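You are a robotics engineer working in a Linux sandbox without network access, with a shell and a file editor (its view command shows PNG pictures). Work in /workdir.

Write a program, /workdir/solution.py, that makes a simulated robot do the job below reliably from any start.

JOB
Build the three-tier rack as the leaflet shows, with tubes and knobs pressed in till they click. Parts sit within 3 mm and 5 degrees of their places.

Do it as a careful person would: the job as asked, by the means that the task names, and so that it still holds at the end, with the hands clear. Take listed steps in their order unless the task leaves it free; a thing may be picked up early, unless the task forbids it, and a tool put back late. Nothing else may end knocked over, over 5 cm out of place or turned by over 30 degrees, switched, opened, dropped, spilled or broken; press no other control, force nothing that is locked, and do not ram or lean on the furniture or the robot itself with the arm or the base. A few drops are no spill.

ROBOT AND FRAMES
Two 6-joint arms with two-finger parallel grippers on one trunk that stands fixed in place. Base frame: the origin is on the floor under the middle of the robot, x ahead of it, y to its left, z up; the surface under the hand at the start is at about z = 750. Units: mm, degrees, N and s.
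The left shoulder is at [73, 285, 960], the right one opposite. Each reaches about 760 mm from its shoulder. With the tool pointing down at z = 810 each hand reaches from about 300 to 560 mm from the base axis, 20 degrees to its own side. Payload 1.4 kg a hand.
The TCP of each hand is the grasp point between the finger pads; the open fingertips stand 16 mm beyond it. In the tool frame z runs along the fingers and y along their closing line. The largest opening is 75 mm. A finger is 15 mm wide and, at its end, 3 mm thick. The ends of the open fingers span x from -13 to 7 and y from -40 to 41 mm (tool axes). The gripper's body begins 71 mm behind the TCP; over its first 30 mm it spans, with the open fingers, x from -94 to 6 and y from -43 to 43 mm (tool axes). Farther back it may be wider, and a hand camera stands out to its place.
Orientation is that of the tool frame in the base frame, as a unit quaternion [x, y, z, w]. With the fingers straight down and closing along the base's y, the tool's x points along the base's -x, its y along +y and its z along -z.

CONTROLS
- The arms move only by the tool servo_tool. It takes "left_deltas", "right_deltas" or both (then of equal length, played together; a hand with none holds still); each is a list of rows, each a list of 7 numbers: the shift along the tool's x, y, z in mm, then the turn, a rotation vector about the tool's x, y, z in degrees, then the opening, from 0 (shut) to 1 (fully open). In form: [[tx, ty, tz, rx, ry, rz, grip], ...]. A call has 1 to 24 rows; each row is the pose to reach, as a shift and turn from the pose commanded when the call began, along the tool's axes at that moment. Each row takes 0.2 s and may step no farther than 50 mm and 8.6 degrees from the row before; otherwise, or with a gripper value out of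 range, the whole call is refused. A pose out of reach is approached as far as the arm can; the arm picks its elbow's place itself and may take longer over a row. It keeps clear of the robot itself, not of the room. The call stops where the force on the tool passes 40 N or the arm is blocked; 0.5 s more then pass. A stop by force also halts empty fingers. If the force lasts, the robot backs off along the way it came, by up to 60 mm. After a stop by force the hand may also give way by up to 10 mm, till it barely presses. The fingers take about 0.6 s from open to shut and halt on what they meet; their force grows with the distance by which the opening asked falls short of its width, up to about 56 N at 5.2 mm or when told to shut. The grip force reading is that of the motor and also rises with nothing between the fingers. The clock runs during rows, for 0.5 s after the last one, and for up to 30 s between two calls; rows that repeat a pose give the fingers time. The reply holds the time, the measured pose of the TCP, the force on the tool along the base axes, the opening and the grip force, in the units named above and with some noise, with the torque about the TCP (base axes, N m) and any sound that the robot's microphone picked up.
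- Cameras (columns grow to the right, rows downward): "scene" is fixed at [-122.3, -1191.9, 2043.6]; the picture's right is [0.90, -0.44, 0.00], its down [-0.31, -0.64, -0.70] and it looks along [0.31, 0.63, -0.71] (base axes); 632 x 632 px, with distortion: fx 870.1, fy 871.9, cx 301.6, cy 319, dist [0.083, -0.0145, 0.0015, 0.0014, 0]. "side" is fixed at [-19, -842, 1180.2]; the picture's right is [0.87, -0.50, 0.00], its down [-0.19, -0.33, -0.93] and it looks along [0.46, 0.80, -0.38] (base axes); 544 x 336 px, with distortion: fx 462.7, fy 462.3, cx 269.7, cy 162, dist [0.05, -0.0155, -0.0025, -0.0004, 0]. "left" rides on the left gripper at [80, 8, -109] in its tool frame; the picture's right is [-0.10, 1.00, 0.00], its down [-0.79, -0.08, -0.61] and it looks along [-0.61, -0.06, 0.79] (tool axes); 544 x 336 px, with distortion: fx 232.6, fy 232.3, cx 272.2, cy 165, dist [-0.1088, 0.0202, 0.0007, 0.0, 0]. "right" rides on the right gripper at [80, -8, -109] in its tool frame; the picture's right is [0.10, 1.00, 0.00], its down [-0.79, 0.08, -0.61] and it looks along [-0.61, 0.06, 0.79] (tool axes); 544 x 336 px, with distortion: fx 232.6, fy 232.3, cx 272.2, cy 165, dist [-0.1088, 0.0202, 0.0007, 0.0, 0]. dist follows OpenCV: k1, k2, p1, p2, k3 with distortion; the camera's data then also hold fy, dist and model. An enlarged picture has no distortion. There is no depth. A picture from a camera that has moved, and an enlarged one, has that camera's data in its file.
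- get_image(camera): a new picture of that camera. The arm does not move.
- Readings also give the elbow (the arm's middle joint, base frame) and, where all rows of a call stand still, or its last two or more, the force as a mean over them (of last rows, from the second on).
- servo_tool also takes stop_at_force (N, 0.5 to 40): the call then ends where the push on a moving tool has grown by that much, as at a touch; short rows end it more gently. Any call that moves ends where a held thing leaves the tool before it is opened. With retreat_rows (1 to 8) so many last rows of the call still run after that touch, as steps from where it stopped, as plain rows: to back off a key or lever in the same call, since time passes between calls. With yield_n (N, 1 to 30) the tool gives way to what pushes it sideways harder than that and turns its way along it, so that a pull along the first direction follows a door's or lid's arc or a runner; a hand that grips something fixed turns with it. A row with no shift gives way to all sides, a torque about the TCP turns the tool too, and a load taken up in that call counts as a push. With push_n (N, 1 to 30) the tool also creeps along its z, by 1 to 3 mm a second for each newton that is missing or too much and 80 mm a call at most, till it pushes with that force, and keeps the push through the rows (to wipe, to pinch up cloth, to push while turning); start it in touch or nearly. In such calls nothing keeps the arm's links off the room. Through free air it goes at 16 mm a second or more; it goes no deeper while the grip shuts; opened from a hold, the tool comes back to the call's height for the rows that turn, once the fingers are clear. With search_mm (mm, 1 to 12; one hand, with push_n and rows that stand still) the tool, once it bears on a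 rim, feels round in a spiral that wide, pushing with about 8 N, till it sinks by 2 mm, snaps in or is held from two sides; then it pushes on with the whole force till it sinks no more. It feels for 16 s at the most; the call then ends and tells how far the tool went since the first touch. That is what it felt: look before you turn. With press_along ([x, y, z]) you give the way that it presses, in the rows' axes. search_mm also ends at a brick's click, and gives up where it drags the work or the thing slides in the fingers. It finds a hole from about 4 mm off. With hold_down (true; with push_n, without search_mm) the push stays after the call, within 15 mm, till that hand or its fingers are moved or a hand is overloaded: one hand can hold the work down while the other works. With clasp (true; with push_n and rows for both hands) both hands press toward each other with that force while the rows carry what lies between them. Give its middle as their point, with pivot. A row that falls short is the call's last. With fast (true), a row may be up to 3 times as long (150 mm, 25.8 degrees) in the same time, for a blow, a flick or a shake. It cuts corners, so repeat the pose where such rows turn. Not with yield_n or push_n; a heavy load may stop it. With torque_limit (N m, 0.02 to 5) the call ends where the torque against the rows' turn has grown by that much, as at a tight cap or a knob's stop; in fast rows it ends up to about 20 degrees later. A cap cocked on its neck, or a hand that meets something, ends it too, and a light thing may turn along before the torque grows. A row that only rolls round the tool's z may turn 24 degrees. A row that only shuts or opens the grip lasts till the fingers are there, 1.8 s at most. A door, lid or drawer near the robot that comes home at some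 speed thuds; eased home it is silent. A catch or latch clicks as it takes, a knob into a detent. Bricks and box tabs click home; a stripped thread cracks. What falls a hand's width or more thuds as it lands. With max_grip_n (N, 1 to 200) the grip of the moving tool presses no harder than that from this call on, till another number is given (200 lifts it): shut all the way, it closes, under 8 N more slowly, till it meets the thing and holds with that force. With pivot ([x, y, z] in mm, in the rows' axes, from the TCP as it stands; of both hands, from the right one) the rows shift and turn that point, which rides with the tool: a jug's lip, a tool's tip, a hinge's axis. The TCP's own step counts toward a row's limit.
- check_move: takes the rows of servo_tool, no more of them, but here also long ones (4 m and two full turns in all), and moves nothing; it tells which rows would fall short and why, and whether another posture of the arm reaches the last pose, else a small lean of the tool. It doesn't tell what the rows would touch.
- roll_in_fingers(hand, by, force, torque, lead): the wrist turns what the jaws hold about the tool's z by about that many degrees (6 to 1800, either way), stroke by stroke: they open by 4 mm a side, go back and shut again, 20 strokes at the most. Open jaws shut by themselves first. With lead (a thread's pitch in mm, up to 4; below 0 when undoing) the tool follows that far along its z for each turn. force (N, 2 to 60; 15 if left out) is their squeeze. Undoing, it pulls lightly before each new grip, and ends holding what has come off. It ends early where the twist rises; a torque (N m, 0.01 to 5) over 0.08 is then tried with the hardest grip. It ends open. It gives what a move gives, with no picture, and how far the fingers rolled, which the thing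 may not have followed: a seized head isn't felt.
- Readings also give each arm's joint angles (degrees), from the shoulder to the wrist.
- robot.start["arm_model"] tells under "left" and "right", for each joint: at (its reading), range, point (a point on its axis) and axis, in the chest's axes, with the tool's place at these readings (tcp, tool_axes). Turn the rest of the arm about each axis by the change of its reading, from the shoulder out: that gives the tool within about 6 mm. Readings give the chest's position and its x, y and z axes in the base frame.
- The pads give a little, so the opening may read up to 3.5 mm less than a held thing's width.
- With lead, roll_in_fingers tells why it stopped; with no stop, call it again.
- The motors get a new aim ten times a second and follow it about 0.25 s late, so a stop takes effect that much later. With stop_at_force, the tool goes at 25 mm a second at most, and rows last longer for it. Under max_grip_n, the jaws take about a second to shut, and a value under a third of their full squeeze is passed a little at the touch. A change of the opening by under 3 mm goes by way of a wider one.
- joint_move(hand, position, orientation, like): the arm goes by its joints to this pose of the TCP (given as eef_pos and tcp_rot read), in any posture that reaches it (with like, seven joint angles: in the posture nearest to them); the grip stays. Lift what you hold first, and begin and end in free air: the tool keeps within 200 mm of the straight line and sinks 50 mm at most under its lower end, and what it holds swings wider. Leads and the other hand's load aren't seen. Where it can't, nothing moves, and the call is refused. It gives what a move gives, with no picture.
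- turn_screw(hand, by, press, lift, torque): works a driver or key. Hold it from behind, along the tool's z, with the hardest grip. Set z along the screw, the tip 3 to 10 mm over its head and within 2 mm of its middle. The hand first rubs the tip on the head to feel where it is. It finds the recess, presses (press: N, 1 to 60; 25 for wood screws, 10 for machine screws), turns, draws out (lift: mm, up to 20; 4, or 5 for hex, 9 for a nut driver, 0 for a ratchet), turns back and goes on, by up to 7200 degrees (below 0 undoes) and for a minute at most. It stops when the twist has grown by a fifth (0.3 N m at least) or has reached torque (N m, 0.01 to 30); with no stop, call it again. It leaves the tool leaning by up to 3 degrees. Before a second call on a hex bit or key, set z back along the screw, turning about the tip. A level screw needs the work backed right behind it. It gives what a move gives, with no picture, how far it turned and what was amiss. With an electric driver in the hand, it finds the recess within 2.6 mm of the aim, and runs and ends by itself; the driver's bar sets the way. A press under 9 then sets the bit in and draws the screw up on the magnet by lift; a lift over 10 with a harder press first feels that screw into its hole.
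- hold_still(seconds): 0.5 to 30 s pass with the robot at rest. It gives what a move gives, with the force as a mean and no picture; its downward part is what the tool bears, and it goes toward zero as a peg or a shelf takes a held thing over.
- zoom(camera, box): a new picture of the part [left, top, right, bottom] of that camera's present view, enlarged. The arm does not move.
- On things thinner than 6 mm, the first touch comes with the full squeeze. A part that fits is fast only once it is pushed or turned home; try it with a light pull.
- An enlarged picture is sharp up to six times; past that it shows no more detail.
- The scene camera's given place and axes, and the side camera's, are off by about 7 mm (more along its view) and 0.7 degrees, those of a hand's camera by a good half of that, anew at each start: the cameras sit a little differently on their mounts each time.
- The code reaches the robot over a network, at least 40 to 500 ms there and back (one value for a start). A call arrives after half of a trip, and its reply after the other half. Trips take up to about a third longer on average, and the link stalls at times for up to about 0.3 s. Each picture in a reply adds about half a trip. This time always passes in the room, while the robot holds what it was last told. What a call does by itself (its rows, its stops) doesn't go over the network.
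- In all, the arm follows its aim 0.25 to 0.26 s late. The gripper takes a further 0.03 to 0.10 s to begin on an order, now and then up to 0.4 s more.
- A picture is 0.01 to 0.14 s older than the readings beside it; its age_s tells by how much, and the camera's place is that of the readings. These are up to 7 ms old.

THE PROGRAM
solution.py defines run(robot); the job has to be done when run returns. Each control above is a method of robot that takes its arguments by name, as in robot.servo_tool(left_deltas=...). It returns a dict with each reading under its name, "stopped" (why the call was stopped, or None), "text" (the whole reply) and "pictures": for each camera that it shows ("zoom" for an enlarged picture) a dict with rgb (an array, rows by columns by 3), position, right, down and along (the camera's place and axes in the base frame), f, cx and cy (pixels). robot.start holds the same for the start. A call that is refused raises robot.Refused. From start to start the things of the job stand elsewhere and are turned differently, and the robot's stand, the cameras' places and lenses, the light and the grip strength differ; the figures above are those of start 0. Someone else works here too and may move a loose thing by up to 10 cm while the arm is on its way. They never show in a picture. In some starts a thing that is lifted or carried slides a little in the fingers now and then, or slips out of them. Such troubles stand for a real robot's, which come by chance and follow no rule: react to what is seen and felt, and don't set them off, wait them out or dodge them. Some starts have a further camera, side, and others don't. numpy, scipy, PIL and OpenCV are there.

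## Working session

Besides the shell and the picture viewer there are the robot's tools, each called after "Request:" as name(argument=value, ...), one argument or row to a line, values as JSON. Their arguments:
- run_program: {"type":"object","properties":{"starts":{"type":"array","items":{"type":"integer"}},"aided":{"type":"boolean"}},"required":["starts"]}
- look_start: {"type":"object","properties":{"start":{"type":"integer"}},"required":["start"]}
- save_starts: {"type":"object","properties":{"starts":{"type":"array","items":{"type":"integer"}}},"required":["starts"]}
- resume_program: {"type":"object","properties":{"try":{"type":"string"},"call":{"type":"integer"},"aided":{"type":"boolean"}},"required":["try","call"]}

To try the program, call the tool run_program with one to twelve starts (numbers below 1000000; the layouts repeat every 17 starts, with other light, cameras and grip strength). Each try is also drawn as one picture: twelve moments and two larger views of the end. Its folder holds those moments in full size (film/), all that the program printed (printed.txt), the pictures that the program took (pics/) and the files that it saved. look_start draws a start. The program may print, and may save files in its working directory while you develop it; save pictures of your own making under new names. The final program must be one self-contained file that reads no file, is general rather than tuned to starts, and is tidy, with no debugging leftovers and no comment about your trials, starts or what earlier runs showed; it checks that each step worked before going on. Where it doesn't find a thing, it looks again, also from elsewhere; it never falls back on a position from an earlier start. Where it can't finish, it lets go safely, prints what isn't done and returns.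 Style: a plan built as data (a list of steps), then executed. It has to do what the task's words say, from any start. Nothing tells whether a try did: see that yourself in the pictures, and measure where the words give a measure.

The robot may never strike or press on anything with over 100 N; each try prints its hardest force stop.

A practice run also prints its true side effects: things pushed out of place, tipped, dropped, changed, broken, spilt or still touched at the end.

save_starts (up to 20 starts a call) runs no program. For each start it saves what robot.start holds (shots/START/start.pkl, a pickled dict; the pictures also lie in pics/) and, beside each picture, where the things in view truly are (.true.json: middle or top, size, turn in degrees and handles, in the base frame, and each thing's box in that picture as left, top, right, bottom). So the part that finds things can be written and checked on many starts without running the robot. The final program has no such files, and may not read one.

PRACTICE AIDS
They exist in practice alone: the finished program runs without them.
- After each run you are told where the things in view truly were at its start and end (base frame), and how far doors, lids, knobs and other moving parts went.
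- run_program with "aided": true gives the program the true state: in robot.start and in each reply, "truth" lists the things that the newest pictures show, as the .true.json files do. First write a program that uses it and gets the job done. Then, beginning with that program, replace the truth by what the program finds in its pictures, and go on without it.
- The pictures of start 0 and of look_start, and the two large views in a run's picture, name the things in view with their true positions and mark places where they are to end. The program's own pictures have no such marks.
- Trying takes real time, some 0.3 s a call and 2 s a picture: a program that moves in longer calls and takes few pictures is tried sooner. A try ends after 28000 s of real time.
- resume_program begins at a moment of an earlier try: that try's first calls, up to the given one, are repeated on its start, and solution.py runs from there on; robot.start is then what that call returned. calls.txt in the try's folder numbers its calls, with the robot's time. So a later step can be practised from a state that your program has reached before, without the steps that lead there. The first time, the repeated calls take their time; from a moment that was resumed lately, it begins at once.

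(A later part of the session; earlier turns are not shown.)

```bash
cd /workdir && cat src/d_vision.py
```

```text
# ---------------------------------------------------------------- seeing

class Node:
    """A pose relative to a parent (None is the base frame), with its uncertainty.

    drift is the uncertainty added before each look, for what may have happened since the last one.
    """

    def __init__(self, pose, cov, drift=0.0, parent=None):
        self.pose, self.cov, self.drift, self.parent = pose, cov, drift, parent

    def world(self):
        return self.parent.world() @ self.pose if self.parent else self.pose

    def lineage(self):
        return [self] + (self.parent.lineage() if self.parent else [])


def sigmoid(x):
    return 0.5 + 0.5 * np.tanh(x / 2)


class Lens:
    def __init__(self, picture):
        self.size = np.array(picture["rgb"].shape[1::-1])
        self.focal = np.array([picture["f"], picture.get("fy", picture["f"])], np.float32)
        self.centre = np.array([picture["cx"], picture["cy"]], np.float32)
        self.distortion = picture.get("dist")

    def pixels(self, points):
        """Where points given in the camera's frame appear."""
        xy = points[..., :2] / np.maximum(points[..., 2:], 1)
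        if self.distortion is not None:
            k1, k2, p1, p2 = (float(k) for k in self.distortion[:4])
            x, y = xy[..., 0], xy[..., 1]
            r2 = np.minimum(x * x + y * y, 3)
            gain = 1 + r2 * (k1 + k2 * r2) + 2 * (p1 * y + p2 * x)
            xy = np.stack([x * gain + p2 * r2, y * gain + p1 * r2], -1)
        return xy * self.focal + self.centre

    def covers(self, pixels, border=3):
        return ((pixels > border) & (pixels < self.size - 1 - border)).all(-1)


class View:
    """A picture with the hand that took it, the camera's place on that hand and the grippers in sight."""

    def __init__(self, picture, hand, mount, grippers=(), cast=None):
        self.lens, self.hand, self.mount, self.grippers = Lens(picture), hand, mount, list(grippers)
        self.image = cv2.GaussianBlur(picture["rgb"].astype(np.float32), (0, 0), 0.7)
        self.light = self.image.mean(2)
        self.ambient = cv2.GaussianBlur(self.light, (0, 0), 6) + 20
        logs = np.log(self.image + 6)
        tint = logs[..., ::2] - logs[..., 1:2]
        self.cast = self.commonest_tint(tint) if cast is None else cast
        self.tint = tint - self.cast
        grey = self.light[(norm(self.tint) < 0.1) & (self.light > 0.3 * np.percentile(self.light, 98))]
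        self.grey = np.percentile(grey if len(grey) > 500 else self.light, 65)
        self.contours = None

    def commonest_tint(self, tint):
        """The colour cast: most of the bright and pale pixels belong to the grey table."""
        pale = tint[::3, ::3][self.light[::3, ::3] > np.median(self.light)]
        counts, a, b = np.histogram2d(*pale.T, bins=40, range=[(-0.3, 0.3)] * 2)
        i, j = np.unravel_index(cv2.GaussianBlur(counts, (0, 0), 2).argmax(), counts.shape)
        return np.array([a[i:i + 2].mean(), b[j:j + 2].mean()], np.float32)

    def pose(self):
        return self.hand.pose @ self.mount

    def project(self, points):
        return self.lens.pixels(apply(inv(self.pose()), points))

    def likeness(self, colour):
        """For each pixel, from 0 to 1, how much it looks like this colour."""
        match = sigmoid(6 * (1 - norm((self.tint - np.float32(colour.tint)) / np.float32(colour.leeway))))
        shade = self.light / self.grey
        return match * sigmoid((shade - colour.shade[0]) / 0.05) * sigmoid((colour.shade[1] - shade) / 0.05)

    def slopes(self, pixels, normals, reach):
        """Edge contrast along each normal, in whole pixels from -reach to reach."""
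        steps = np.arange(-reach - 0.5, reach + 1, dtype=np.float32)[None, :, None]
        line = (pixels[:, None] + steps * normals[:, None]).astype(np.float32)
        across = (normals[:, None, ::-1] * [1.2, -1.2]).astype(np.float32)
        colours = sum(sample(self.image, line + k * across) for k in (-1, 0, 1)) / 3
        change = np.diff(colours, axis=1)
        shade = change.mean(2)
        tint = change - shade[..., None]
        return np.sqrt(shade ** 2 + 3 * (tint ** 2).sum(2)) / sample(self.ambient, line[:, 1:])

    def contour_maps(self):
        """For eight directions, how near each pixel is to an edge with that normal."""
        if self.contours is None:
            dx, dy = (cv2.Sobel(self.image, -1, *order) / (8 * self.ambient[..., None]) for order in ((1, 0), (0, 1)))
            slopes = []
            for k in range(8):
                change = dx * math.cos(k * math.pi / 8) + dy * math.sin(k * math.pi / 8)
                shade = change.mean(2)
                slopes.append(np.sqrt(shade ** 2 + 3 * ((change - shade[..., None]) ** 2).sum(2)))
            knee = max(0.025, 3 * float(np.median(slopes[0])))
            clean = [np.maximum(slopes[k] - 1.3 * slopes[k - 4], 0) for k in range(8)]
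            self.contours = np.array([cv2.GaussianBlur(cv2.dilate(s / (s + knee), np.ones((3, 3))), (0, 0), 1)
                                      for s in clean])
        return self.contours

    def clear_of(self, solids):
        """1 for the pixels that show none of these solids, else 0."""
        mask = np.ones(self.light.shape, np.uint8)
        for solid, pose in solids:
            corners = apply(inv(self.pose()) @ pose, solid.corners)
            outline = np.linspace(corners[:, None], corners[None], 5).reshape(-1, 3)
            outline = outline[outline[:, 2] > 0.45 * norm(outline)]
            if len(outline) > 2:
                cv2.fillConvexPoly(mask, cv2.convexHull(self.lens.pixels(outline).astype(np.int32)), 0)
        return cv2.erode(mask, np.ones((5, 5))).astype(np.float32)


def sample(image, pixels):
    return cv2.remap(image, pixels[..., 0], pixels[..., 1], cv2.INTER_LINEAR, borderMode=cv2.BORDER_REPLICATE)


def hidden(points, eye, solids, slack=0.35):
    """Which points have one of the solids between them and the eye."""
    result = np.zeros(len(points), bool)
    rays = eye - points
    for solid, pose in solids:
        towards = apply(pose, solid.middle) - points
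        share = np.clip((towards * rays).sum(1) / (rays * rays).sum(1), 0, 1)
        near = np.flatnonzero((norm(towards - share[:, None] * rays) < solid.radius + 1) & ~result)
        if len(near):
            planes = solid.planes @ inv(pose)
            height = points[near] @ planes[:, :3].T + planes[:, 3] + slack
            rate = rays[near] @ planes[:, :3].T + 1e-9
            cut = -height / rate
            result[near] = np.where(rate > 0, cut, 1).min(1) > np.where(rate < 0, cut, 0).max(1)
    return result


def solids_of(parts):
    return [(solid, pose) for part in parts for pose in [part.world()] for solid in part.shape.solids]


class Trace:
    """The edges of one part in one view: where they should be, and the contrast around them."""

    def __init__(self, view, part, others):
        self.view, self.part = view, part
        pose, eye = part.world(), view.pose()[:3, 3]
        points, tangents = part.shape.edges(apply(inv(pose), eye))
        world = apply(pose, points)
        keep = np.flatnonzero((world[:, 2] > part.sunk_to) & ~hidden(world, eye, solids_of([part])))
        self.whole = len(keep)
        keep = keep[view.lens.covers(view.project(world[keep]))]
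        keep = keep[~hidden(world[keep], eye, others)]
        keep = keep[~hidden(world[keep], eye, view.grippers, -1.0)]
        self.points, self.tangents = points[keep], tangents[keep]

    def linearise(self, nodes):
        """Find the pixels, the normals and how far the edges move along them as each node is nudged."""
        view, pose = self.view, self.part.world()
        world = apply(pose, self.points)
        self.pixels = view.project(world)
        motion = np.stack([view.project(world + 0.1 * axis) - self.pixels for axis in np.eye(3)], 1) / 0.1
        run = np.einsum("ni,nij->nj", self.tangents @ pose[:3, :3].T, motion)
        self.normals = run[:, ::-1] * [-1, 1] / (norm(run)[:, None] + 1e-9)
        pull = np.einsum("nij,nj->ni", motion, self.normals)
        self.scale = float(np.median(norm(pull)))
        self.rows = np.zeros((len(world), 6 * len(nodes)))
        for node, sign in [(node, 1) for node in self.part.lineage()] + [(view.hand, -1)]:
            axes = node.parent.world()[:3, :3] if node.parent else np.eye(3)
            turn = np.cross(world - node.world()[:3, 3], pull) * RAD
            at = 6 * nodes.index(node)
            self.rows[:, at:at + 6] += sign * np.hstack([pull @ axes, turn @ axes])

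    def measure(self, reach):
        self.reach = reach
        slope = self.view.slopes(self.pixels, self.normals, reach)
        knee = max(0.012, 2.5 * float(np.percentile(slope, 35)))
        before, here, after = slope[:, :-2], slope[:, 1:-1], slope[:, 2:]
        peak = (here >= before) & (here > after)
        self.strength = np.where(peak, here ** 2 / (here ** 2 + knee ** 2), 0)
        self.pull = np.where(peak, self.strength * here ** 0.25, 0)
        self.places = np.arange(1 - reach, reach) + 0.5 * (before - after) / np.where(peak, before - 2 * here + after, -1e9)

    def match(self, expected, window):
        """The most likely edge near the expected place of each point: (place, strength)."""
        best = (self.pull * np.exp(-0.5 * ((self.places - expected[:, None]) / window) ** 2)).argmax(1)
        rows = np.arange(len(best))
        return self.places[rows, best], self.strength[rows, best]

    def window(self, mm):
        return max(mm * self.scale, 0.6 + 0.5 * mm)

    def agreement(self, expected):
        """The share of the outline that lies on edges running its way, with all directions counting alike."""
        window = self.window(0.6)
        places, strength = self.match(expected, window / 2)
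        pixels = self.pixels + self.normals * expected[:, None]
        across = self.view.slopes(pixels, self.normals, 2).max(1)
        along = self.view.slopes(pixels, self.normals[:, ::-1] * [1, -1], 1).mean(1)
        found = (np.abs(places - expected) < window) & (strength > 0.4) & (across > 2.5 * along)
        direction = np.rint(np.arctan2(*self.normals.T) * 4 / math.pi).astype(int) % 4
        weights = 1 / (np.bincount(direction)[direction] + 8)
        return float(weights @ found / weights.sum())


def best_shift(traces, sigma, rank):
    """The shift of the whole outline that puts most of it on edges (or the runner-up, by rank)."""
    reach = traces[0].reach
    every = max(1, sum(len(t.points) for t in traces) // 160)
    normals = np.vstack([t.normals[::every] for t in traces]).astype(np.float32)
    blur = max(1.0, 0.7 * traces[0].scale)
    strength = cv2.GaussianBlur(np.vstack([t.strength[::every] for t in traces]), (int(3 * blur) * 2 + 1, 1), blur)
    steps = np.arange(2 - reach, reach - 1, max(1.0, 0.5 * blur), dtype=np.float32)
    shifts = np.stack(np.meshgrid(steps, steps), -1).reshape(-1, 2)
    shifts = shifts[norm(shifts) < reach - 2]
    columns = np.rint(shifts @ normals.T).astype(int) + reach - 1
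    score = strength[np.arange(len(normals)), columns].mean(1) * (1 - 0.03 * (norm(shifts) / sigma) ** 2)
    for _ in range(rank):
        score[norm(shifts - shifts[score.argmax()]) < 4 * blur] = -np.inf
    return shifts[score.argmax()]


class Fit:
    """Moves parts, what carries them and the cameras' hands till the outlines lie on the pictures' edges."""
    PASSES = ((3.0, 2.2), (2.2, 1.5, 1.0), (1.0, 0.7, 0.5))

    def __init__(self, views, parts, scenery=(), rank=0):
        self.views, self.parts, self.scenery = views, parts, [*parts, *(p for p in scenery if p not in parts)]
        self.nodes = list(dict.fromkeys([n for p in parts for n in p.lineage()] + [v.hand for v in views]))
        self.before = [(node.pose, node.cov) for node in self.nodes]
        self.prior = np.zeros((6 * len(self.nodes),) * 2)
        for i, node in enumerate(self.nodes):
            self.prior[6 * i:6 * i + 6, 6 * i:6 * i + 6] = node.cov + node.drift
        self.information = np.linalg.inv(self.prior)
        self.posterior = self.prior
        self.trace()
        self.search(rank)
        for windows in self.PASSES:
            for _ in range(4):
                if self.refine(windows) < 0.3 * windows[-1]:
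                    break
        self.judge()

    def trace(self):
        traces = [Trace(view, part, solids_of(p for p in self.scenery if p is not part))
                  for view in self.views for part in self.parts]
        self.traces = [trace for trace in traces if len(trace.points) >= 8]
        for trace in self.traces:
            trace.linearise(self.nodes)

    def moved(self):
        return np.concatenate([offset(node.pose, pose) for node, (pose, _) in zip(self.nodes, self.before)])

    def solve(self, findings, moved):
        """One least-squares step for findings given as (trace, places, weights)."""
        hessian, gradient = self.information.copy(), -self.information @ moved
        for trace, places, weights in findings:
            weighted = trace.rows.T * (weights * min(1, 50 / len(places)) / max(0.5, 0.35 * trace.scale) ** 2)
            hessian += weighted @ trace.rows
            gradient += weighted @ places
        self.posterior = np.linalg.inv(hessian)
        return self.posterior @ gradient

    def take(self, step):
        for node, change in zip(self.nodes, step.reshape(-1, 6)):
            node.pose = nudge(node.pose, change)

    def search(self, rank):
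        """Slide each rigid group of outlines over its picture, as far as its uncertainty allows."""
        groups, findings = {}, []
        for trace in self.traces:
            groups.setdefault((trace.view, trace.part.lineage()[-1]), []).append(trace)
        for traces in groups.values():
            sigma = max(np.percentile(np.sqrt(((t.rows @ self.prior) * t.rows).sum(1)), 80) for t in traces)
            for trace in traces:
                trace.measure(int(np.clip(3 * sigma, 4, 80)) + 2)
            shift = best_shift(traces, sigma, rank)
            findings += [(t, t.normals @ shift, np.full(len(t.points), 0.03)) for t in traces]
        self.take(self.solve(findings, self.moved()))

    def refine(self, windows):
        """Draw the outlines to the edges within ever narrower windows. Gives how far they moved."""
        self.trace()
        moved = self.moved()
        step = np.zeros(len(moved))
        for trace in self.traces:
            trace.measure(int(2.5 * trace.window(windows[0])) + 3)
        for mm in np.repeat(windows, 2):
            findings = []
            for trace in self.traces:
                expected, window = trace.rows @ step, trace.window(mm)
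                places, strength = trace.match(expected, window)
                findings.append((trace, places, strength / (1 + ((places - expected) / window) ** 2 / 2) ** 2))
            step = self.solve(findings, moved)
        self.take(step)
        self.step = step
        return max([np.abs(trace.rows @ step).mean() / trace.scale for trace in self.traces], default=0.0)

    def judge(self):
        """Give each part a quality: how well its outline agrees with the pictures, and how much of it they show."""
        self.shares = {trace: trace.agreement(trace.rows @ self.step) for trace in self.traces}
        self.quality, self.shown = {}, {}
        for part in self.parts:
            traces = [trace for trace in self.traces if trace.part is part]
            self.quality[part] = sum(self.shares[t] * len(t.points) for t in traces) / (4 + sum(len(t.points) for t in traces))
            self.shown[part] = max([len(t.points) / t.whole for t in traces], default=0.0)
        for i, node in enumerate(self.nodes):
            node.cov = self.posterior[6 * i:6 * i + 6, 6 * i:6 * i + 6]

    def undo(self):
        for node, (pose, cov) in zip(self.nodes, self.before):
            node.pose, node.cov = pose, cov


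def colour_share(view, part):
    """How much of the part's area in the picture has the part's colour."""
    points = apply(part.world(), part.shape.inside)
    pixels = view.project(points)
    seen = view.lens.covers(pixels) & (points[:, 2] > part.sunk_to) & ~hidden(points, view.pose()[:3, 3], view.grippers, -1)
    if seen.sum() < 4:
        return 0.0
    return float(sample(view.likeness(part.kind.colour), pixels[seen][None].astype(np.float32)).mean())


def sightings(view, kind, postures, places, count):
    """The best matches (score, pose) for a kind of part, tried in each posture at each place (x, y, z)."""
    shape, camera = kind.shape, view.pose()
    clear = view.clear_of(view.grippers)
    colour, contours = view.likeness(kind.colour) * clear, view.contour_maps()
    to_camera = camera[:3, :3].astype(np.float32)

    def spots(places, points):
        local = ((places - camera[:3, 3]) @ to_camera).astype(np.float32)[:, None] + (points @ to_camera).astype(np.float32)
        pixels = view.lens.pixels(local)
        x, y = np.clip(np.rint(pixels), 0, view.lens.size - 1).astype(int).transpose(2, 0, 1)
        return y, x, clear[y, x] * view.lens.covers(pixels)

    def colour_score(places, posture):
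        y, x, seen = spots(places, apply(posture, shape.inside))
        return (colour[y, x] * seen).sum(1) / np.maximum(seen.sum(1), 0.7 * len(shape.inside))

    places = places[spots(places, apply(postures[0], shape.middle)[None])[2][:, 0] > 0]
    likely = np.max([colour_score(places, p) for p in postures[::max(1, len(postures) // 3)]], 0)
    order = np.argsort(-likely)[:kind.shortlist]
    places = places[order[likely[order] > 0.25]]
    scores = np.zeros((len(places), len(postures)))
    tiles = np.unique(places[:, :2] // 120, axis=0, return_inverse=True)[1]
    for tile, (k, posture) in itertools.product(np.unique(tiles), enumerate(postures)):
        here = places[tiles == tile]
        pose = move(*here.mean(0)) @ posture
        points, tangents = shape.edges(apply(inv(pose), camera[:3, 3]))
        points, tangents = (a[::max(1, len(a) // 200)] for a in (points, tangents))
        keep = ~hidden(apply(pose, points), camera[:3, 3], [(solid, pose) for solid in shape.solids])
        points, tangents = points[keep], tangents[keep]
        run = view.project(apply(pose, points + tangents)) - view.project(apply(pose, points))
        bins = np.rint(np.arctan2(run[:, 0], -run[:, 1]) * 8 / math.pi).astype(int) % 8
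        y, x, seen = spots(here, apply(posture, points))
        edges = (contours[bins, y, x] * seen).sum(1) / np.maximum(seen.sum(1), 0.7 * len(points))
        scores[tiles == tile, k] = edges * np.sqrt(colour_score(here, posture))
    found = []
    while len(found) < count and len(places) and scores.max() > 0.1:
        i, k = np.unravel_index(scores.argmax(), scores.shape)
        found.append((scores[i, k], move(*places[i]) @ postures[k]))
        close = norm(places - places[i]) < max(16, 0.3 * shape.radius)
        alike = [angle_between(p[:3, 0], postures[k][:3, 0]) < 25 for p in postures]
        scores[np.ix_(close, alike)] = 0
    return found
```

```bash
cd /workdir && cat src/e_arm.py src/f_room.py
```

```text
# ---------------------------------------------------------------- moving an arm

FULL_OPENING = 75.0
STIFFNESS = np.array([80, 80, 80, 10, 10, 10.0])          # N m / rad
FRICTION_LAG = np.array([0.27, 0.7, 0.4, 0.5, 0.43, 0.33])  # degrees by which a moving joint trails its command
RUN_UP = np.array([1.0, 1.5, 1.2, 1.4, 1.4, 1.4])
JOINT_DOUBT = spread(0.2, 0.1, 0.1, 0.15, 0.15, 0.15)
BIAS_DOUBT = np.array([0.9, 0.6, 0.7, 2.2, 2.2, 2.2])
FOOTING_DOUBT = np.array([3.5, 3.0, 2.0, 0.4, 0.6, 0.01])


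def camera_pose(picture):
    left, _, right = np.linalg.svd(np.array([picture["right"], picture["down"], picture["along"]]).T)
    return make_pose(left @ right, picture["position"])


class Slipped(Trouble):
    """The hand no longer holds its part."""


class Arm:
    """One arm. Joint angles and poses are the true ones; bias is what the readings lack."""

    def __init__(self, robot, name):
        self.robot, self.name, self.side = robot, name, 1 if name == "left" else -1
        self.bias, self.calibrated = np.zeros(6), False
        self.footing = np.eye(4)                # how the arm's base is off
        self.correction = np.eye(4)             # that, and what the last look found amiss in this posture
        self.way, self.trim = np.ones(6), np.zeros(6)
        self.hand, self.held, self.heard = Node(np.eye(4), None), None, False
        self.grip, self.cast = FULL_OPENING, None
        picture = robot.start["pictures"].get(name) or robot.get_image(camera=name)["pictures"][name]
        self.lens = Lens(picture)
        self.read(robot.start)
        self.nominal_mount = self.mount = inv(self.hand.pose) @ camera_pose(picture)
        self.aim, self.command = self.q, None

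    # ---- readings

    def read(self, reply):
        """Take the joint angles from a reply; its pose of the tool makes them finer."""
        angles = np.delete(np.array(reply[self.name + "_joint angles"], float), 2)
        pose = make_pose(Rotation.from_quat(reply[self.name + "_tcp_rot"]).as_matrix(), reply[self.name + "_eef_pos"])
        rates = jacobian(self.side, angles)
        weighted = rates.T / np.array([0.1, 0.1, 0.1, 0.05, 0.05, 0.05]) ** 2
        error = offset(pose, forward(self.side, angles))
        self.opening = float(reply[self.name + "_opening"])
        self.note(angles + np.linalg.solve(weighted @ rates + np.eye(6) / 0.035 ** 2, weighted @ error))

    def note(self, reading):
        self.reading, self.q = reading, reading + self.bias
        rates = jacobian(self.side, self.q)
        doubt = JOINT_DOUBT if self.calibrated else spread(*BIAS_DOUBT)
        self.hand.pose = self.pose_at(self.q)
        self.hand.cov = rates @ doubt @ rates.T + spread(1.2, 1.2, 1.2, 0.2, 0.2, 0.2)

    def pose_at(self, q):
        return self.correction @ forward(self.side, q)

    def reach(self, pose):
        return inverse(self.side, inv(self.correction) @ pose)

    def joints(self, pose):
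        q = self.reach(pose)
        if q is None or joint_room(q - self.bias) < 0:
            raise Trouble(f"the {self.name} hand cannot reach that far")
        return q

    def trust_look(self):
        self.correction = self.hand.pose @ inv(forward(self.side, self.q))

    def forget_look(self):
        self.correction, self.trim = self.footing, np.zeros(6)
        self.note(self.reading)

    def solids(self):
        return [(solid, self.hand.pose @ pose) for solid, pose in gripper_solids(self.opening)]

    def photograph(self, points=None):
        """A picture of the whole view, or enlarged on these points."""
        if points is None:
            picture = self.robot.get_image(camera=self.name)["pictures"][self.name]
        else:
            size = self.lens.size
            pixels = np.clip(self.lens.pixels(apply(inv(self.hand.pose @ self.mount), points)), 0, size)
            half = size / 2 * np.clip((np.ptp(pixels, axis=0) / size).max(), 1 / 5.5, 0.9)
            middle = np.clip((pixels.min(0) + pixels.max(0)) / 2, half, size - half)
            frame = [int(round(v)) for v in (*(middle - half), *(middle + half))]
            picture = self.robot.zoom(camera=self.name, box=frame)["pictures"]["zoom"]
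        reading = inverse(self.side, camera_pose(picture) @ inv(self.nominal_mount))
        self.note(self.reading if reading is None else reading)
        return picture

    # ---- commands

    def take_command(self):
        """Give the arm an absolute command where it stands, so that the next rows start from a known pose."""
        self.command, self.aim = self.reading, self.q
        pose = forward(self.side, self.command)
        self.read(self.robot.joint_move(hand=self.name, position=pose[:3, 3].tolist(),
                                        orientation=Rotation.from_matrix(pose[:3, :3]).as_quat().tolist(),
                                        like=np.insert(self.command, 2, 0).tolist()))

    def give(self, q, force, point):
        """How far the joints give when the tool exerts this force at this point."""
        wrench = np.r_[force, np.cross(point - self.pose_at(q)[:3, 3], force) * RAD]
        return jacobian(self.side, q).T @ wrench / (1000 * STIFFNESS * RAD ** 2)

    def command_for(self, q):
        command = q - self.bias + FRICTION_LAG * self.way + self.trim
        if self.held:
            middle = apply(self.pose_at(q) @ self.held.pose, self.held.shape.middle)
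            command += self.give(q, self.held.kind.weight * UP, middle)
        return command

    def send(self, commands):
        """Play joint commands, one a row, as calls of servo_tool."""
        if self.command is None:
            self.take_command()
        commands = list(commands)
        while commands:
            base, rows, last = inv(forward(self.side, self.command)), [], self.command
            while commands and len(rows) < 24:
                row = offset(base @ forward(self.side, commands[0]), np.eye(4))
                step = row - (rows[-1] if rows else 0)
                if norm(row[3:]) > 120:
                    break
                if norm(step[:3]) > 48 or norm(step[3:]) > 8.2:
                    commands.insert(0, (last + commands[0]) / 2)
                else:
                    rows.append(row)
                    last = commands.pop(0)
            if not rows:
                commands.insert(0, (last + commands[0]) / 2)
                continue
            grip = min(1.0, self.grip / FULL_OPENING)
            reply = self.robot.servo_tool(**{self.name + "_deltas": [[*row.tolist(), grip] for row in rows]})
            self.command = last
            self.read(reply)
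            self.heard |= "snap" in str(reply.get("heard"))
            if reply["stopped"]:
                self.command, self.aim = None, self.q
                raise (Slipped if self.held and "left the" in reply["stopped"] else Trouble)(reply["stopped"])

    def follow(self, path, pace=40.0, hold=0):
        """Go through joint postures at about pace mm a row, easing in and out, and ahead of the joints' friction."""
        path = np.array([self.aim, *path])
        lengths = [max(norm(d[:3]) / pace, norm(d[3:]) / min(7, pace / 2), 1e-6)
                   for a, b in zip(path, path[1:]) for d in [jacobian(self.side, (a + b) / 2) @ (b - a)]]
        marks = np.r_[0, np.cumsum(lengths)]
        count = math.ceil(marks[-1]) + (2 if marks[-1] > 1.5 else 0)
        speeds = np.minimum(np.minimum(np.arange(1, count + 1) / 2, np.arange(count, 0, -1) / 3), 1)
        commands, turned_at = [], path[0].copy()
        for mark in np.cumsum(speeds) / speeds.sum() * marks[-1]:
            q = np.array([np.interp(mark, marks, column) for column in path.T])
            turned_at = np.where((q - turned_at) * self.way > 0, q, turned_at)
            self.way = np.where((q - turned_at) * self.way < -0.12, -self.way, self.way)
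            commands.append(self.command_for(q))
        self.send(commands + commands[-1:] * hold)
        self.aim = path[-1]

    def line(self, start, end):
        change = offset(end, start)
        count = math.ceil(norm(change[:3]) / 15 + 1e-6)
        return [self.joints(nudge(start, change * k / count)) for k in range(1, count + 1)]

    def slide(self, *poses, pace=12.0):
        """Go to each pose in a straight line."""
        poses = [self.pose_at(self.aim), *poses]
        self.follow([q for a, b in zip(poses, poses[1:]) for q in self.line(a, b)], pace)

    def miss(self):
        """From where the tool is to where it was sent."""
        return offset(self.pose_at(self.aim), self.hand.pose)

    def settle(self, tolerance):
        """Work off what friction and sag have left."""
        for _ in range(3):
            if norm(self.miss()[:3]) < tolerance:
                return
            error = self.aim - self.q
            off = np.abs(error) > 0.1
            same = np.sign(error) == self.way
            self.trim += np.where(off & same, error, np.where(off, 0.3 * error, 0))
            self.way = np.where(off, np.sign(error), self.way)
            self.send([self.command_for(self.aim)] * 2)

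    def run_up(self, pose, rise=12.0):
        """Come to a pose from above, each joint always from the same side, which makes friction repeat."""
        q = self.joints(pose)
        back = self.joints(move(z=rise) @ pose) - q
        back[[0, 4, 5]] = -1e-3
        start = q + np.sign(back) * np.maximum(np.abs(back), RUN_UP * min(1, rise / 12))
        self.follow([self.joints(move(z=rise / 2) @ self.pose_at(self.aim)), start, start], 14)
        self.follow([q], 5)
        self.trim += 0.7 * np.clip(self.aim - self.q, -1.5, 1.5)

    def push(self, force, point):
        """Press at a point where the tool stands, winding up each joint by just what it will give."""
        command = self.reading + self.give(self.q, force, point)
        self.send(np.linspace(self.command, command, 5)[[1, 2, 3, 4, 4]])

    def relax(self):
        """Stay where the tool is and take the force off."""
        self.aim = self.q
        if self.command is None:
            self.take_command()
        self.send(np.linspace(self.command, self.reading, 4)[1:])

    def set_grip(self, opening):
        self.grip = opening
        if self.command is None:
            self.take_command()
        self.send([self.command] * 2)


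# ---------------------------------------------------------------- keeping clear of things

HAND_SPHERES = np.array([(-44, 0, -125, 50), (-44, 0, -80, 68), (-20, 0, -40, 50), (0, 0, 0, 28), (45, 0, -135, 25),
                         (92, 0, -124, 30)], float)
TUCKED = [(240, 1000, 25), (330, 1060, 32), (330, 1130, 45), (420, 1110, 45)]   # out from the arm's base, height, lean
ROOMY = 18.0


def posture(side, inward, out, height, lean):
    """Joint angles with the tool in the arm's own plane, which is turned inward by so many degrees."""
    heading = -side * inward
    return inverse(side, move(*(arm_base(side)[:2] + out * rz(heading)[:2, 0]), height) @ pointing(heading, lean))


def arm_spheres(side, q):
    """Spheres (x, y, z, radius) round the links, and round the hand."""
    frames = chain(side, q)
    shoulder, elbow, wrist, roll = (frame[:3, 3] for frame in frames[1:5])
    centres = np.vstack([np.linspace(shoulder, elbow, 4), np.linspace(elbow, wrist, 5)[1:], roll])
    return (np.c_[centres, [55] * 7 + [60, 68]],
            np.c_[apply(frames[-1], HAND_SPHERES[:, :3]), HAND_SPHERES[:, 3]])


def sphere_gap(some, others):
    return (norm(some[:, None, :3] - others[None, :, :3]) - some[:, None, 3] - others[None, :, 3]).min()


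def solid_gap(solid, points):
    """A lower bound of the distance from each point to the solid."""
    return (points @ solid.planes[:, :3].T + solid.planes[:, 3]).max(1)


class Room:
    """Obstacles as a cloud of points over a floor, and the spheres of an arm that stands by."""

    def __init__(self, cloud, floor, bystander=None, leaflet=690.0):
        self.cloud, self.floor, self.bystander, self.leaflet = cloud, floor, bystander, leaflet

    def bounds_gap(self, points):
        """Distance to the floor, to the leaflet that leans back behind the work, and to the robot's own stand."""
        x, z = points[:, 0], points[:, 2]
        return min((z - self.floor).min(), 0.9 * (self.leaflet + 0.5 * (z - TABLE) - x).min(), np.maximum(x - 115, z - 1010).min())

    def clearance(self, arm, q, opening, load=None):
        """The least distance of the hand from anything; load is (shape, pose in the tool frame)."""
        tool = arm.pose_at(q)
        pieces = gripper_solids(opening)
        corners = apply(tool, np.vstack([apply(pose, solid.corners) for solid, pose in pieces]))
        gaps = [40.0, self.bounds_gap(corners)]
        links, hand = arm_spheres(arm.side, q)
        if load:
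            pieces.append((load[0].bounds, load[1]))
            gaps.append(self.bounds_gap(apply(tool @ load[1], load[0].corners)))
        if self.bystander is not None:
            gaps.append(sphere_gap(np.vstack([links, hand]), self.bystander) - 10)
            if load:
                centres = apply(inv(tool @ load[1]), self.bystander[:, :3])
                gaps.append((solid_gap(load[0].bounds, centres) - self.bystander[:, 3]).min() - 10)
        local = apply(inv(tool), self.cloud)
        local = local[(local * local).sum(1) < 270 ** 2]
        for solid, pose in pieces:
            rays = local - apply(pose, solid.middle)
            near = local[(rays * rays).sum(1) < (solid.radius + 30) ** 2]
            if len(near):
                gaps.append(solid_gap(solid, apply(inv(pose), near)).min())
        tall = self.cloud[self.cloud[:, 2] > links[5:, 2].min() - 100][::3]
        if len(tall):
            gaps.append(sphere_gap(links[5:], np.c_[tall, np.zeros(len(tall))]))
        return min(gaps)

    def route(self, arm, goal, opening, load):
        """The shortest clear way to a posture by a few raised or drawn-in ones, or None."""
        def span(a, b):
            change = jacobian(arm.side, (a + b) / 2) @ (b - a)
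            return norm(change[:3]) + 2.5 * norm(change[3:])

        ends = [arm.aim, goal]
        tight = [self.clearance(arm, q, opening, load) for q in ends]

        def clear(q):
            need = min([ROOMY] + [gap - 2 + 0.15 * span(q, end) for gap, end in zip(tight, ends)])
            return self.clearance(arm, q, opening, load) >= need

        stops = []
        for q in ends:
            stops += [inverse(arm.side, move(z=rise) @ forward(arm.side, q)) for rise in (35, 80, 130)]
            stops += [np.r_[q[0], posture(arm.side, 0, *tuck)[1:4], wrist] for tuck in TUCKED for wrist in (q[4:], (90, 0))]
        stops = ends + [q for q in stops if joint_room(q) > 2 and clear(q)]
        cost = np.array([[span(a, b) + 25 for b in stops] for a in stops])
        checked = set()
        while True:
            ways = {0: (0.0, [0])}
            for _, (i, j) in itertools.product(range(4), np.argwhere(np.isfinite(cost))):
                if i in ways and ways[i][0] + cost[i, j] < ways.get(j, (np.inf,))[0]:
                    ways[j] = (ways[i][0] + cost[i, j], ways[i][1] + [j])
            if 1 not in ways:
                return None
            way = ways[1][1]
            for i, j in set(zip(way, way[1:])) - checked:
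                if all(clear(q) for q in np.linspace(stops[i], stops[j], int(cost[i, j] / 18) + 2)[1:-1]):
                    checked.add((i, j))
                else:
                    cost[i, j] = cost[j, i] = np.inf
            if set(zip(way, way[1:])) <= checked:
                return [stops[i] for i in way[1:]]


def strain(q):
    """How awkward a posture is; infinite where it can't be taken."""
    room = joint_room(q)
    if room < 5:
        return math.inf
    return ((q[4] - 90) / 40) ** 2 + (q[5] / 75) ** 2 + (max(0, 16 - room) / 9) ** 2
```

```bash
cd /workdir && cat src/g_bench.py
```

```text
# ---------------------------------------------------------------- the bench: what stands where, and looking for it

LOOSE_DRIFT = spread(2, 2, 1, 0.3, 0.3, 1.2)
RACK_DRIFT = spread(1.5, 1.5, 0.4, 0.15, 0.15, 0.8)
HELD_DRIFT = spread(1.5, 0.3, 1.5, 0.5, 1.2, 0.5)
SEATED_DOUBT = spread(0.4, 0.4, 0.4, 0.3, 0.3, 0.3)
SURVEY = [(8, 260, 985, -4), (52, 240, 985, -4), (36, 420, 985, 9), (-4, 420, 985, 12), (-36, 340, 985, 2),
          (-35, 180, 985, -8)]   # inward, out, height, lean
PARKED = (-15, 240, 1000, 25)
BENCH, MAP_CELL = ((160, 730), (-560, 720)), 5
GOOD_FIT = 0.45


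class Part(Node):
    """A part that is loose, held by a hand, or seated on a tray."""

    def __init__(self, kind, pose):
        self.kind, self.shape, self.failed_grasps = kind, kind.shape, []
        self.set_loose(pose)

    def set_loose(self, pose):
        self.pose, self.parent, self.seat = pose, None, None
        self.cov, self.drift = spread(7, 7, 5, self.kind.wobble, self.kind.wobble, 5), LOOSE_DRIFT

    def set_held(self, hand, pose):
        """In the fingers it can slide and turn about the grasp point."""
        lever = np.eye(6)
        lever[:3, 3:] = np.cross(np.eye(3), pose[:3, 3]).T * RAD
        self.pose, self.parent, self.seat = pose, hand, None
        self.drift = lever @ HELD_DRIFT @ lever.T
        self.cov = 3 * self.drift

    def set_seated(self, goal):
        self.pose, self.parent, self.seat = goal.pose, goal.tray, goal
        self.cov, self.drift = SEATED_DOUBT, 0.0

    def upright(self):
        return self.world()[2, 2] > 0.9

    def middle(self):
        return apply(self.world(), self.shape.middle)

    def corners(self, margin=0.0):
        corners = self.shape.bounds.corners
        return apply(self.world(), corners + margin * np.sign(corners - self.shape.middle))

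    def bottom(self):
        return apply(self.world(), self.shape.corners)[:, 2].min()

    @property
    def sunk_to(self):
        """A tube that stands loose has its stub hidden in the block."""
        return self.pose[2, 3] - 1 if self.kind is TUBE and self.parent is None and self.upright() else -math.inf


def grid(xs, ys, cell, heights):
    return np.array(np.meshgrid(np.arange(*xs, cell), np.arange(*ys, cell), heights), float).reshape(3, -1).T


class Bench:
    def __init__(self, robot):
        self.arms = [Arm(robot, "left"), Arm(robot, "right")]
        self.parts, self.fixtures, self.space = [], np.zeros((0, 3)), None
        self.floor = TABLE + 115    # nothing is known below this till the bench has been surveyed

    def other(self, arm):
        return self.arms[arm is self.arms[0]]

    def room(self, without=(), bystander=None, floor=None):
        clouds = [apply(p.world(), p.shape.cloud) for p in self.parts if p not in without]
        spheres = bystander and np.vstack(arm_spheres(bystander.side, bystander.q))
        return Room(np.vstack([self.fixtures, *clouds]), self.floor if floor is None else floor, spheres)

    # ---- getting about

    def travel(self, arm, goal):
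        """Go to a posture by a clear way; the other arm is sent aside if it is in the way."""
        arm.forget_look()
        load = arm.held and (arm.held.shape, arm.held.pose)
        opening = arm.opening if arm.held else max(arm.opening, arm.grip)
        for last_try in (False, True):
            room = self.room([arm.held], self.other(arm))
            in_the_way = Room(room.cloud[:0], 0, room.bystander).clearance(arm, goal, opening, load) < 10
            way = None if in_the_way and not last_try else room.route(arm, goal, opening, load)
            if way:
                return arm.follow(way, 30 if arm.held else 42)
            if last_try or norm(goal - posture(arm.side, *PARKED)) < 1:
                raise Trouble(f"there is no clear way for the {arm.name} hand")
            self.park(self.other(arm))

    def park(self, arm):
        goal = posture(arm.side, *PARKED)
        if np.abs(goal - arm.aim).max() > 1:
            self.travel(arm, goal)

    # ---- looking

    def view(self, arm, points=None):
        picture = arm.photograph(points)
        grippers = arm.solids()[:5] + self.other(arm).solids()
        view = View(picture, arm.hand, arm.mount, grippers, None if points is None else arm.cast)
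        if points is None and arm.cast is None:
            arm.cast = view.cast
        return view

    def fit(self, views, parts, needed):
        """Fit the parts to the views, searching wider till the needed ones are recognised. Says whether they are."""
        movers = {part.lineage()[-1] if part.seat else part for part in parts}
        for widen, rank in ((1, 0), (1, 1), (12, 0), (12, 1), (12, 2)):
            covs = {node: node.cov for node in movers}
            for node in movers:
                node.cov = node.cov + (widen - 1) * node.drift
            fit = Fit(views, parts, self.parts, rank)
            if all(fit.quality[part] > GOOD_FIT for part in needed):
                return True
            fit.undo()
            for node, cov in covs.items():
                node.cov = cov
        return False

    def discover(self, arm, view, kind, postures, places, count):
        """New parts of a kind in a whole view, each confirmed in an enlarged picture."""
        def convincing(view, part, quality):
            fit = Fit([view], [part], self.parts + found)
            return (fit.quality[part] > quality and fit.shown[part] > 0.55 and colour_share(view, part) > 0.5
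                    and self.plausible(part, found))

        found = []
        for _, pose in sightings(view, kind, postures, places, 2 * count + 6):
            part, hand = Part(kind, pose), (arm.hand.pose, arm.hand.cov)
            if (len(found) < count and self.plausible(part, found) and convincing(view, part, 0.25)
                    and convincing(self.view(arm, part.corners(14)), part, GOOD_FIT + 0.1 * (kind.period == 0))):
                found.append(part)
            arm.hand.pose, arm.hand.cov = hand
        return found

    def plausible(self, part, others):
        """Whether a part can be there: on the bench, and not in the place of another."""
        grounded = -9 < part.bottom() - TABLE < 30 or not all(arm.calibrated for arm in self.arms)
        return grounded and not any(norm(p.middle() - part.middle()) < min(0.9 * p.shape.radius, part.shape.radius, 30)
                                    for p in self.parts + others)

    def missing(self, kind):
        return kind.count - sum(part.kind is kind for part in self.parts)

    def scan(self, arm, kinds, around=None):
        """Take one whole picture and note the parts in it that are still missing."""
        view = self.view(arm)
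        centre, reach = (view.pose()[:2, 3], 400) if around is None else (around[:2], 140)
        for kind in kinds:
            if self.missing(kind):
                places = grid(*BENCH, kind.cell, TABLE + 4)
                places = places[norm(places[:, :2] - centre) < reach]
                self.parts += self.discover(arm, view, kind, kind.standing(), places, self.missing(kind))
        view.hand, view.contours = Node(arm.hand.pose, arm.hand.cov), None
        return view

    def tour(self, arms, turn=0):
        """Take each arm through the survey postures, turned by so many degrees; yields the arm at each."""
        for arm in arms:
            for inward, *rest in SURVEY:
                self.travel(arm, posture(arm.side, inward + turn, *rest))
                yield arm
            self.park(arm)

    def search(self, kinds, turns=(0, -14, 14)):
        """Look about till nothing of these kinds is missing."""
        for turn in turns:
            stops = self.tour(self.arms, turn)
            while any(self.missing(kind) for kind in kinds) and (arm := next(stops, None)):
                self.scan(arm, kinds)

    def locate(self, arm, part):
        """Measure a loose part from where the hand is. If it has gone, look for it round about."""
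        if self.fit([self.view(arm, part.corners(16))], [part], [part]):
            return part
        self.parts.remove(part)
        before = list(self.parts)
        self.scan(arm, [part.kind], part.middle())
        found = [p for p in self.parts if p not in before]
        if not found:
            raise Trouble(f"the {part.kind.name} is not where it was")
        return found[0]

    # ---- calibration

    def calibrate(self):
        """Find each camera's place from its own fingers, and the joints' bias from views of the green tray."""
        for arm in self.arms:
            self.find_mount(arm, self.view(arm))
        self.park(self.arms[1])
        for _ in range(3):
            try:
                return self.find_bias()
            except Trouble as trouble:
                print("Calibrating again:", trouble)
                self.parts = []
        raise Trouble("the arms could not be calibrated")

    def find_mount(self, arm, view):
        fingers = Node(np.eye(4), spread(4, 4, 4, 0.3, 0.3, 0.3), parent=Node(np.eye(4), np.eye(6) * 1e-6))
        fingers.shape, fingers.sunk_to = fingers_shape(arm.opening), -math.inf
        view.hand, view.mount, view.grippers = fingers.parent, arm.nominal_mount, []
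        if Fit([view], [fingers]).quality[fingers] > 0.6:
            arm.mount = inv(fingers.pose) @ arm.nominal_mount

    def varied_postures(self, arm, target, count):
        """Postures as unlike each other as may be, from which the camera sees the target clear of the fingers."""
        heading, sight = bearing(target - arm_base(arm.side)), (arm.mount @ rx(19))[:3, 2]
        choices = []
        for turn, lean, roll, distance in itertools.product((0, -25, 25, -50, 50), (15, 0, 30), (0, -20, 20), (300, 350)):
            axes = pointing(heading + turn, lean) @ rx(roll)
            tool = move(*(target - apply(axes, arm.mount[:3, 3] + distance * sight))) @ axes
            q = inverse(arm.side, tool)
            if strain(q) < 3 and self.room().clearance(arm, q, FULL_OPENING) > ROOMY:
                choices.append(q)
        chosen = choices[:1]
        while len(chosen) < min(count, len(choices)):
            chosen.append(max(choices, key=lambda q: min(norm(q - other) for other in chosen)))
        return chosen[:1] + sorted(chosen[1:], key=lambda q: q[5])

    def find_bias(self):
        self.scan(self.arms[0], [GREEN])
        self.search([GREEN])
        if self.missing(GREEN):
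            raise Trouble("the green tray is nowhere to be seen")
        sights = []
        for arm in self.arms:
            for number, q in enumerate(self.varied_postures(arm, self.parts[0].middle(), 6)):
                self.travel(arm, q)
                if number == 0:
                    self.find_mount(arm, self.view(arm, apply(arm.hand.pose, box((7,), (-55, 55), (-35, 25)))))
                self.parts[0].cov = spread(4, 4, 4, 2, 2, 2)
                tray = self.locate(arm, self.parts[0])
                sights.append((arm, arm.reading, inv(arm.hand.pose) @ tray.pose))
                worst = self.solve_bias(sights, tray)
                if worst > 7:
                    raise Trouble("the views of the green tray disagree")
            self.park(arm)
        if min(sum(a is arm for a, _, _ in sights) for arm in self.arms) < 3:
            raise Trouble("too few views of the green tray")

    def solve_bias(self, sights, tray):
        """Set biases and footings so that all sights agree on one tray, level on the table. Gives the worst misfit."""
        posts, doubt = [(*post, 0) for post in POSTS], np.r_[np.tile(np.r_[BIAS_DOUBT, FOOTING_DOUBT], 2), [100] * 6]

        def unpack(x):
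            return {arm: (own[:6], nudge(base, own[6:]) @ inv(base)) for arm, own in zip(self.arms, x[:24].reshape(2, 12))
                    for base in [move(*arm_base(arm.side))]}

        def misfits(x):
            pose, errors, result = nudge(tray.pose, x[24:]), unpack(x), []
            for arm, reading, seen in sights:
                world = errors[arm][1] @ forward(arm.side, reading + errors[arm][0]) @ seen
                twin = pose if world[:3, 0] @ pose[:3, 0] > 0 else pose @ rz(180)
                shift, turn = np.split(offset(world, twin), 2)
                result.append(np.r_[shift, 4 * turn])
            return np.array(result), apply(pose, posts)[:, 2] - TABLE - GREEN.stand

        def residuals(scaled):
            scatter, heights = misfits(scaled * doubt)
            return np.r_[scatter.ravel(), np.arctan(heights / 2) * 8, scaled]

        x = least_squares(residuals, np.zeros(30), x_scale="jac", ftol=1e-4).x * doubt
        scatter = misfits(x)[0]
        tray.pose = nudge(tray.pose, x[24:])
        for arm, (bias, footing) in unpack(x).items():
            arm.aim, arm.bias, arm.footing = arm.aim + bias - arm.bias, bias, footing
            arm.calibrated = sum(a is arm for a, _, _ in sights) >= 4
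            arm.forget_look()
        return norm(scatter).max()

    # ---- the survey

    def survey(self):
        """Find all parts, what they stand in, and the bare table."""
        views = [self.scan(arm, KINDS) for arm in self.tour(self.arms[::-1])]
        self.search(KINDS, turns=(-14,))
        self.floor = TABLE + 55
        self.note_stands()
        self.map_table(views)

    def note_stands(self):
        """The tubes stand in a block and each divider in a holder."""
        stands = {TUBE: ((-82, 25), (-28, 29), 0), DIVIDER: ((-20, 21), (-9, 10), 11)}
        tops = [grid(*stands[part.kind][:2], 6, stands[part.kind][2]) + part.pose[:3, 3]
                for part in self.parts if part.kind in stands]
        tops = np.vstack([self.fixtures, *tops])
        self.fixtures = tops[np.unique(np.round(tops[:, :2] / 6), axis=0, return_index=True)[1]]

    def map_table(self, views):
        """For each point of the table, the distance to the nearest one that is not bare or just under a loose part."""
        points = grid(*BENCH, MAP_CELL, TABLE)
        votes = np.zeros(len(points))
        for view in views:
            pixels = view.project(points)
            clear = view.clear_of([(part.shape.bounds, part.world()) for part in self.parts] + view.grippers)
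            verdict = sample(clear * (2 * view.likeness(TABLE_COLOUR) - 1), pixels[None].astype(np.float32))[0]
            votes += verdict * view.lens.covers(pixels) * (norm(points[:, :2] - view.pose()[:2, 3]) < 400)
        for part in self.parts:
            if part.bottom() < TABLE + 5 and part.kind in (GREEN, CUP, KNOB):
                votes += 0.3 * (solid_gap(part.shape.bounds, apply(inv(part.world()), points)) < 45)
        bare = cv2.medianBlur((votes > 0.2).astype(np.uint8).reshape(-1, len(range(*BENCH[0], MAP_CELL))), 5)
        self.space = MAP_CELL * cv2.distanceTransform(np.pad(bare, 1), cv2.DIST_L2, 5)[1:-1, 1:-1]

    def bare_around(self, points):
        """How far the bare table extends round each of these points."""
        cells = np.rint((points[..., :2] - [BENCH[0][0], BENCH[1][0]]) / MAP_CELL).astype(int)
        columns, rows = np.moveaxis(np.clip(cells, 0, np.array(self.space.shape[::-1]) - 1), -1, 0)
        return self.space[rows, columns]
```

```bash
cd /workdir && cat src/h_plan.py
```

```text
# ---------------------------------------------------------------- choosing grasps, places and viewpoints

HOVER = 65.0        # height from which a part is measured, and to which it is lifted
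APPROACH = 25.0     # gap at which a part arrives over its seat

Option = namedtuple("Option", "cost part arm grasp goal")


class Goal(namedtuple("Goal", "pose tray")):
    """Where a part is to go: a pose in the frame of a tray, or on the bare table if there is no tray."""

    def world(self):
        return self.tray.world() @ self.pose if self.tray else self.pose

    def over(self, kind, gap, aside=0.0):
        """The pose of a part whose entry points are this far over their place."""
        return self.world() @ move(-aside, 0, kind.depth + gap)


def excess(value, limit, unit):
    return (np.maximum(value - limit, 0) / unit) ** 2


def cheapest(choices, surcharge):
    """The best of (cost, ...) choices once a surcharge is added, which is only worked out for the promising ones."""
    best = (math.inf,)
    for cost, *rest in sorted(choices, key=lambda choice: choice[0]):
        if cost >= best[0]:
            break
        cost += surcharge(*rest)
        if cost < best[0]:
            best = (cost, *rest)
    return best if best[0] < math.inf else None


def remembered(function):
    """Spare a function of (arm, tool pose, numbers) from working the same case twice."""
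    results = {}

    def recall(arm, tool, *numbers):
        key = (arm, np.rint(tool * 50).astype(int).tobytes(), numbers)
        if key not in results:
            results[key] = function(arm, tool, *numbers)
        return results[key]
    return recall


class Planner:
    """Weighs the ways to move one part by how strained the arm is and how crowded the hand."""

    def __init__(self, part, cloud):
        self.part, self.room = part, Room(cloud, TABLE + 8, leaflet=750)
        self.effort, self.crowding = remembered(self.effort), remembered(self.crowding)

    def effort(self, arm, tool, rise):
        low = strain(arm.reach(tool))
        return low if low == math.inf else max(low, strain(arm.reach(move(z=rise) @ tool))) + excess(tool[0, 3], 600, 60)

    def crowding(self, arm, tool, rise, opening):
        gap = math.inf
        for height in (0, rise / 3, rise):
            gap = min(gap, self.room.clearance(arm, arm.reach(move(z=height) @ tool), opening))
            if gap < 1.5:
                return math.inf
        return excess(14, gap, 5)

    def best(self, arms, grasps, start, goals):
        """The best option from a start (None if the part is in hand) to one of the goals, or None."""
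        ends = [(goal, goal.world(), self.part.kind.depth + APPROACH if goal.tray else HOVER) for goal in goals]
        choices = []
        for arm, grasp in itertools.product(arms, grasps):
            cost = grasp.cost + 1.5 * sum(np.allclose(grasp.pose[:3, 1], axis) for axis in self.part.failed_grasps)
            cost += 0 if start is None else self.effort(arm, start @ grasp.pose, HOVER)
            if cost < math.inf:
                choices += [(cost + self.effort(arm, pose @ grasp.pose, rise), arm, grasp, goal, pose, rise)
                            for goal, pose, rise in ends]

        def surcharge(arm, grasp, _, pose, rise):
            cost = 0 if start is None else self.crowding(arm, start @ grasp.pose, HOVER, grasp.opening)
            return cost if cost == math.inf else cost + self.crowding(arm, pose @ grasp.pose, rise, grasp.opening)

        best = cheapest(choices, surcharge)
        return best and Option(best[0], self.part, *best[1:4])


def rack_cloud(site):
    """Points all over the rack as it will stand."""
    trays = [apply(site @ move(z=tier * TIER), tray.shape.cloud) for tier, tray in enumerate(TRAYS)]
    pegs = [apply(site @ move(z=tier * TIER) @ seat, kind.shape.cloud)
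            for tier, kind in enumerate((TUBE, TUBE, KNOB)) for seat in kind.seats]
    return np.vstack(trays + pegs)


def choose_site(bench, tray):
    """The place for the green tray: on bare table, within reach of both hands and away from the other parts."""
    sites = [move(*place) @ rz(yaw) for place in grid((250, 441), (-150, 221), 10, TABLE + GREEN.stand)
             for yaw in range(0, 180, 15)]
    sites = np.array([tray.world()] + sites)
    posts, outline = (np.einsum("sij,pj->spi", sites, np.c_[points, np.zeros(len(points)), np.ones(len(points))])
                      for points in (POSTS, list(itertools.product(np.linspace(-90, 90, 9), (-48, 0, 48)))))
    bare = bench.bare_around(outline).min(1)
    cost = excess(28, bare, 8) + 50 * (bare < 14) + 1.0 * (np.arange(len(sites)) > 0)
    for arm, unit in zip(bench.arms, (50, 28)):
        cost += excess(norm(posts[..., :2] - arm_base(arm.side)[:2]).max(1), 460, unit)
    for part in bench.parts:
        if part is not tray:
            rays = apply(part.world(), part.shape.corners[::max(1, len(part.shape.corners) // 30)]) - sites[:, None, :3, 3]
            local = np.einsum("spi,sij->spj", rays, sites[:, :3, :2])
            gap = norm(np.maximum(np.abs(local) - [97, 55], 0)).min(1)
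            cost += np.minimum(excess(60, gap, 25), 1.5) if part.kind in (CUP, KNOB) else excess(70, gap, 22)
    return sites[cost.argmin()]


def free_places(bench, part, cloud):
    """Places on the bare table with room for a part, well apart from each other, the roomiest first."""
    places = grid((230, 621), (-450, 600), 15, TABLE)
    size = norm(part.shape.corners[:, :2] - part.shape.middle[:2]).max()
    places = places[bench.bare_around(places) > size + 8]
    gaps = KDTree(cloud[:, :2]).query(places[:, :2])[0] - size
    chosen = []
    for i in np.argsort(-np.minimum(gaps, 90) + np.abs(places[:, 0] - 400) / 10):
        if gaps[i] > 20 and all(norm(places[i] - place) > 45 for place in chosen):
            chosen.append(places[i])
    return chosen


def viewpoint(bench, watcher, worker, postures, points, screens):
    """A posture from which the watcher sees these points across the worker's own line of sight."""
    target, eye = points.mean(0), (worker.hand.pose @ worker.mount)[:3, 3]
    heading = bearing(target - arm_base(watcher.side))
    room = bench.room()
    room.bystander = np.vstack([spheres for q in postures for spheres in arm_spheres(worker.side, q)])
    screens = screens + worker.solids()
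    choices = []
    for turn, lean, distance, aside in itertools.product(range(-60, 61, 20), (10, 22, 34, 46, 58), (220, 260, 300, 350, 410),
                                                         (0, -22, 22)):
        axes, sight = pointing(heading + turn, lean), (watcher.mount @ rx(20) @ ry(aside))[:3, 2]
        q = watcher.reach(move(*(target - apply(axes, watcher.mount[:3, 3] + distance * sight))) @ axes)
        if strain(q) < 4:
            ray = apply(axes, sight)
            across = angle_between(ray * [1, 1, 0], (target - eye) * [1, 1, 0])
            choices.append((0.5 * strain(q) + distance / 80 + ((across - 90) / 35) ** 2 + abs(aside) / 60
                            + ((angle_between(ray, -UP) - 52) / 16) ** 2 + norm(q - watcher.aim) / 150, q))

    def surcharge(q):
        if room.clearance(watcher, q, watcher.opening) < 25:
            return math.inf
        tool = watcher.pose_at(q)
        own = [(solid, tool @ pose) for solid, pose in gripper_solids(watcher.opening)[:5]]
        unseen = ~watcher.lens.covers(watcher.lens.pixels(apply(inv(tool @ watcher.mount), points)), 12)
        return 8 * (unseen | hidden(points, (tool @ watcher.mount)[:3, 3], screens + own, -3)).mean()

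    best = cheapest(choices, surcharge)
    if best is None:
        raise Trouble(f"the {watcher.name} hand finds no place to watch from")
    return best[1]
```

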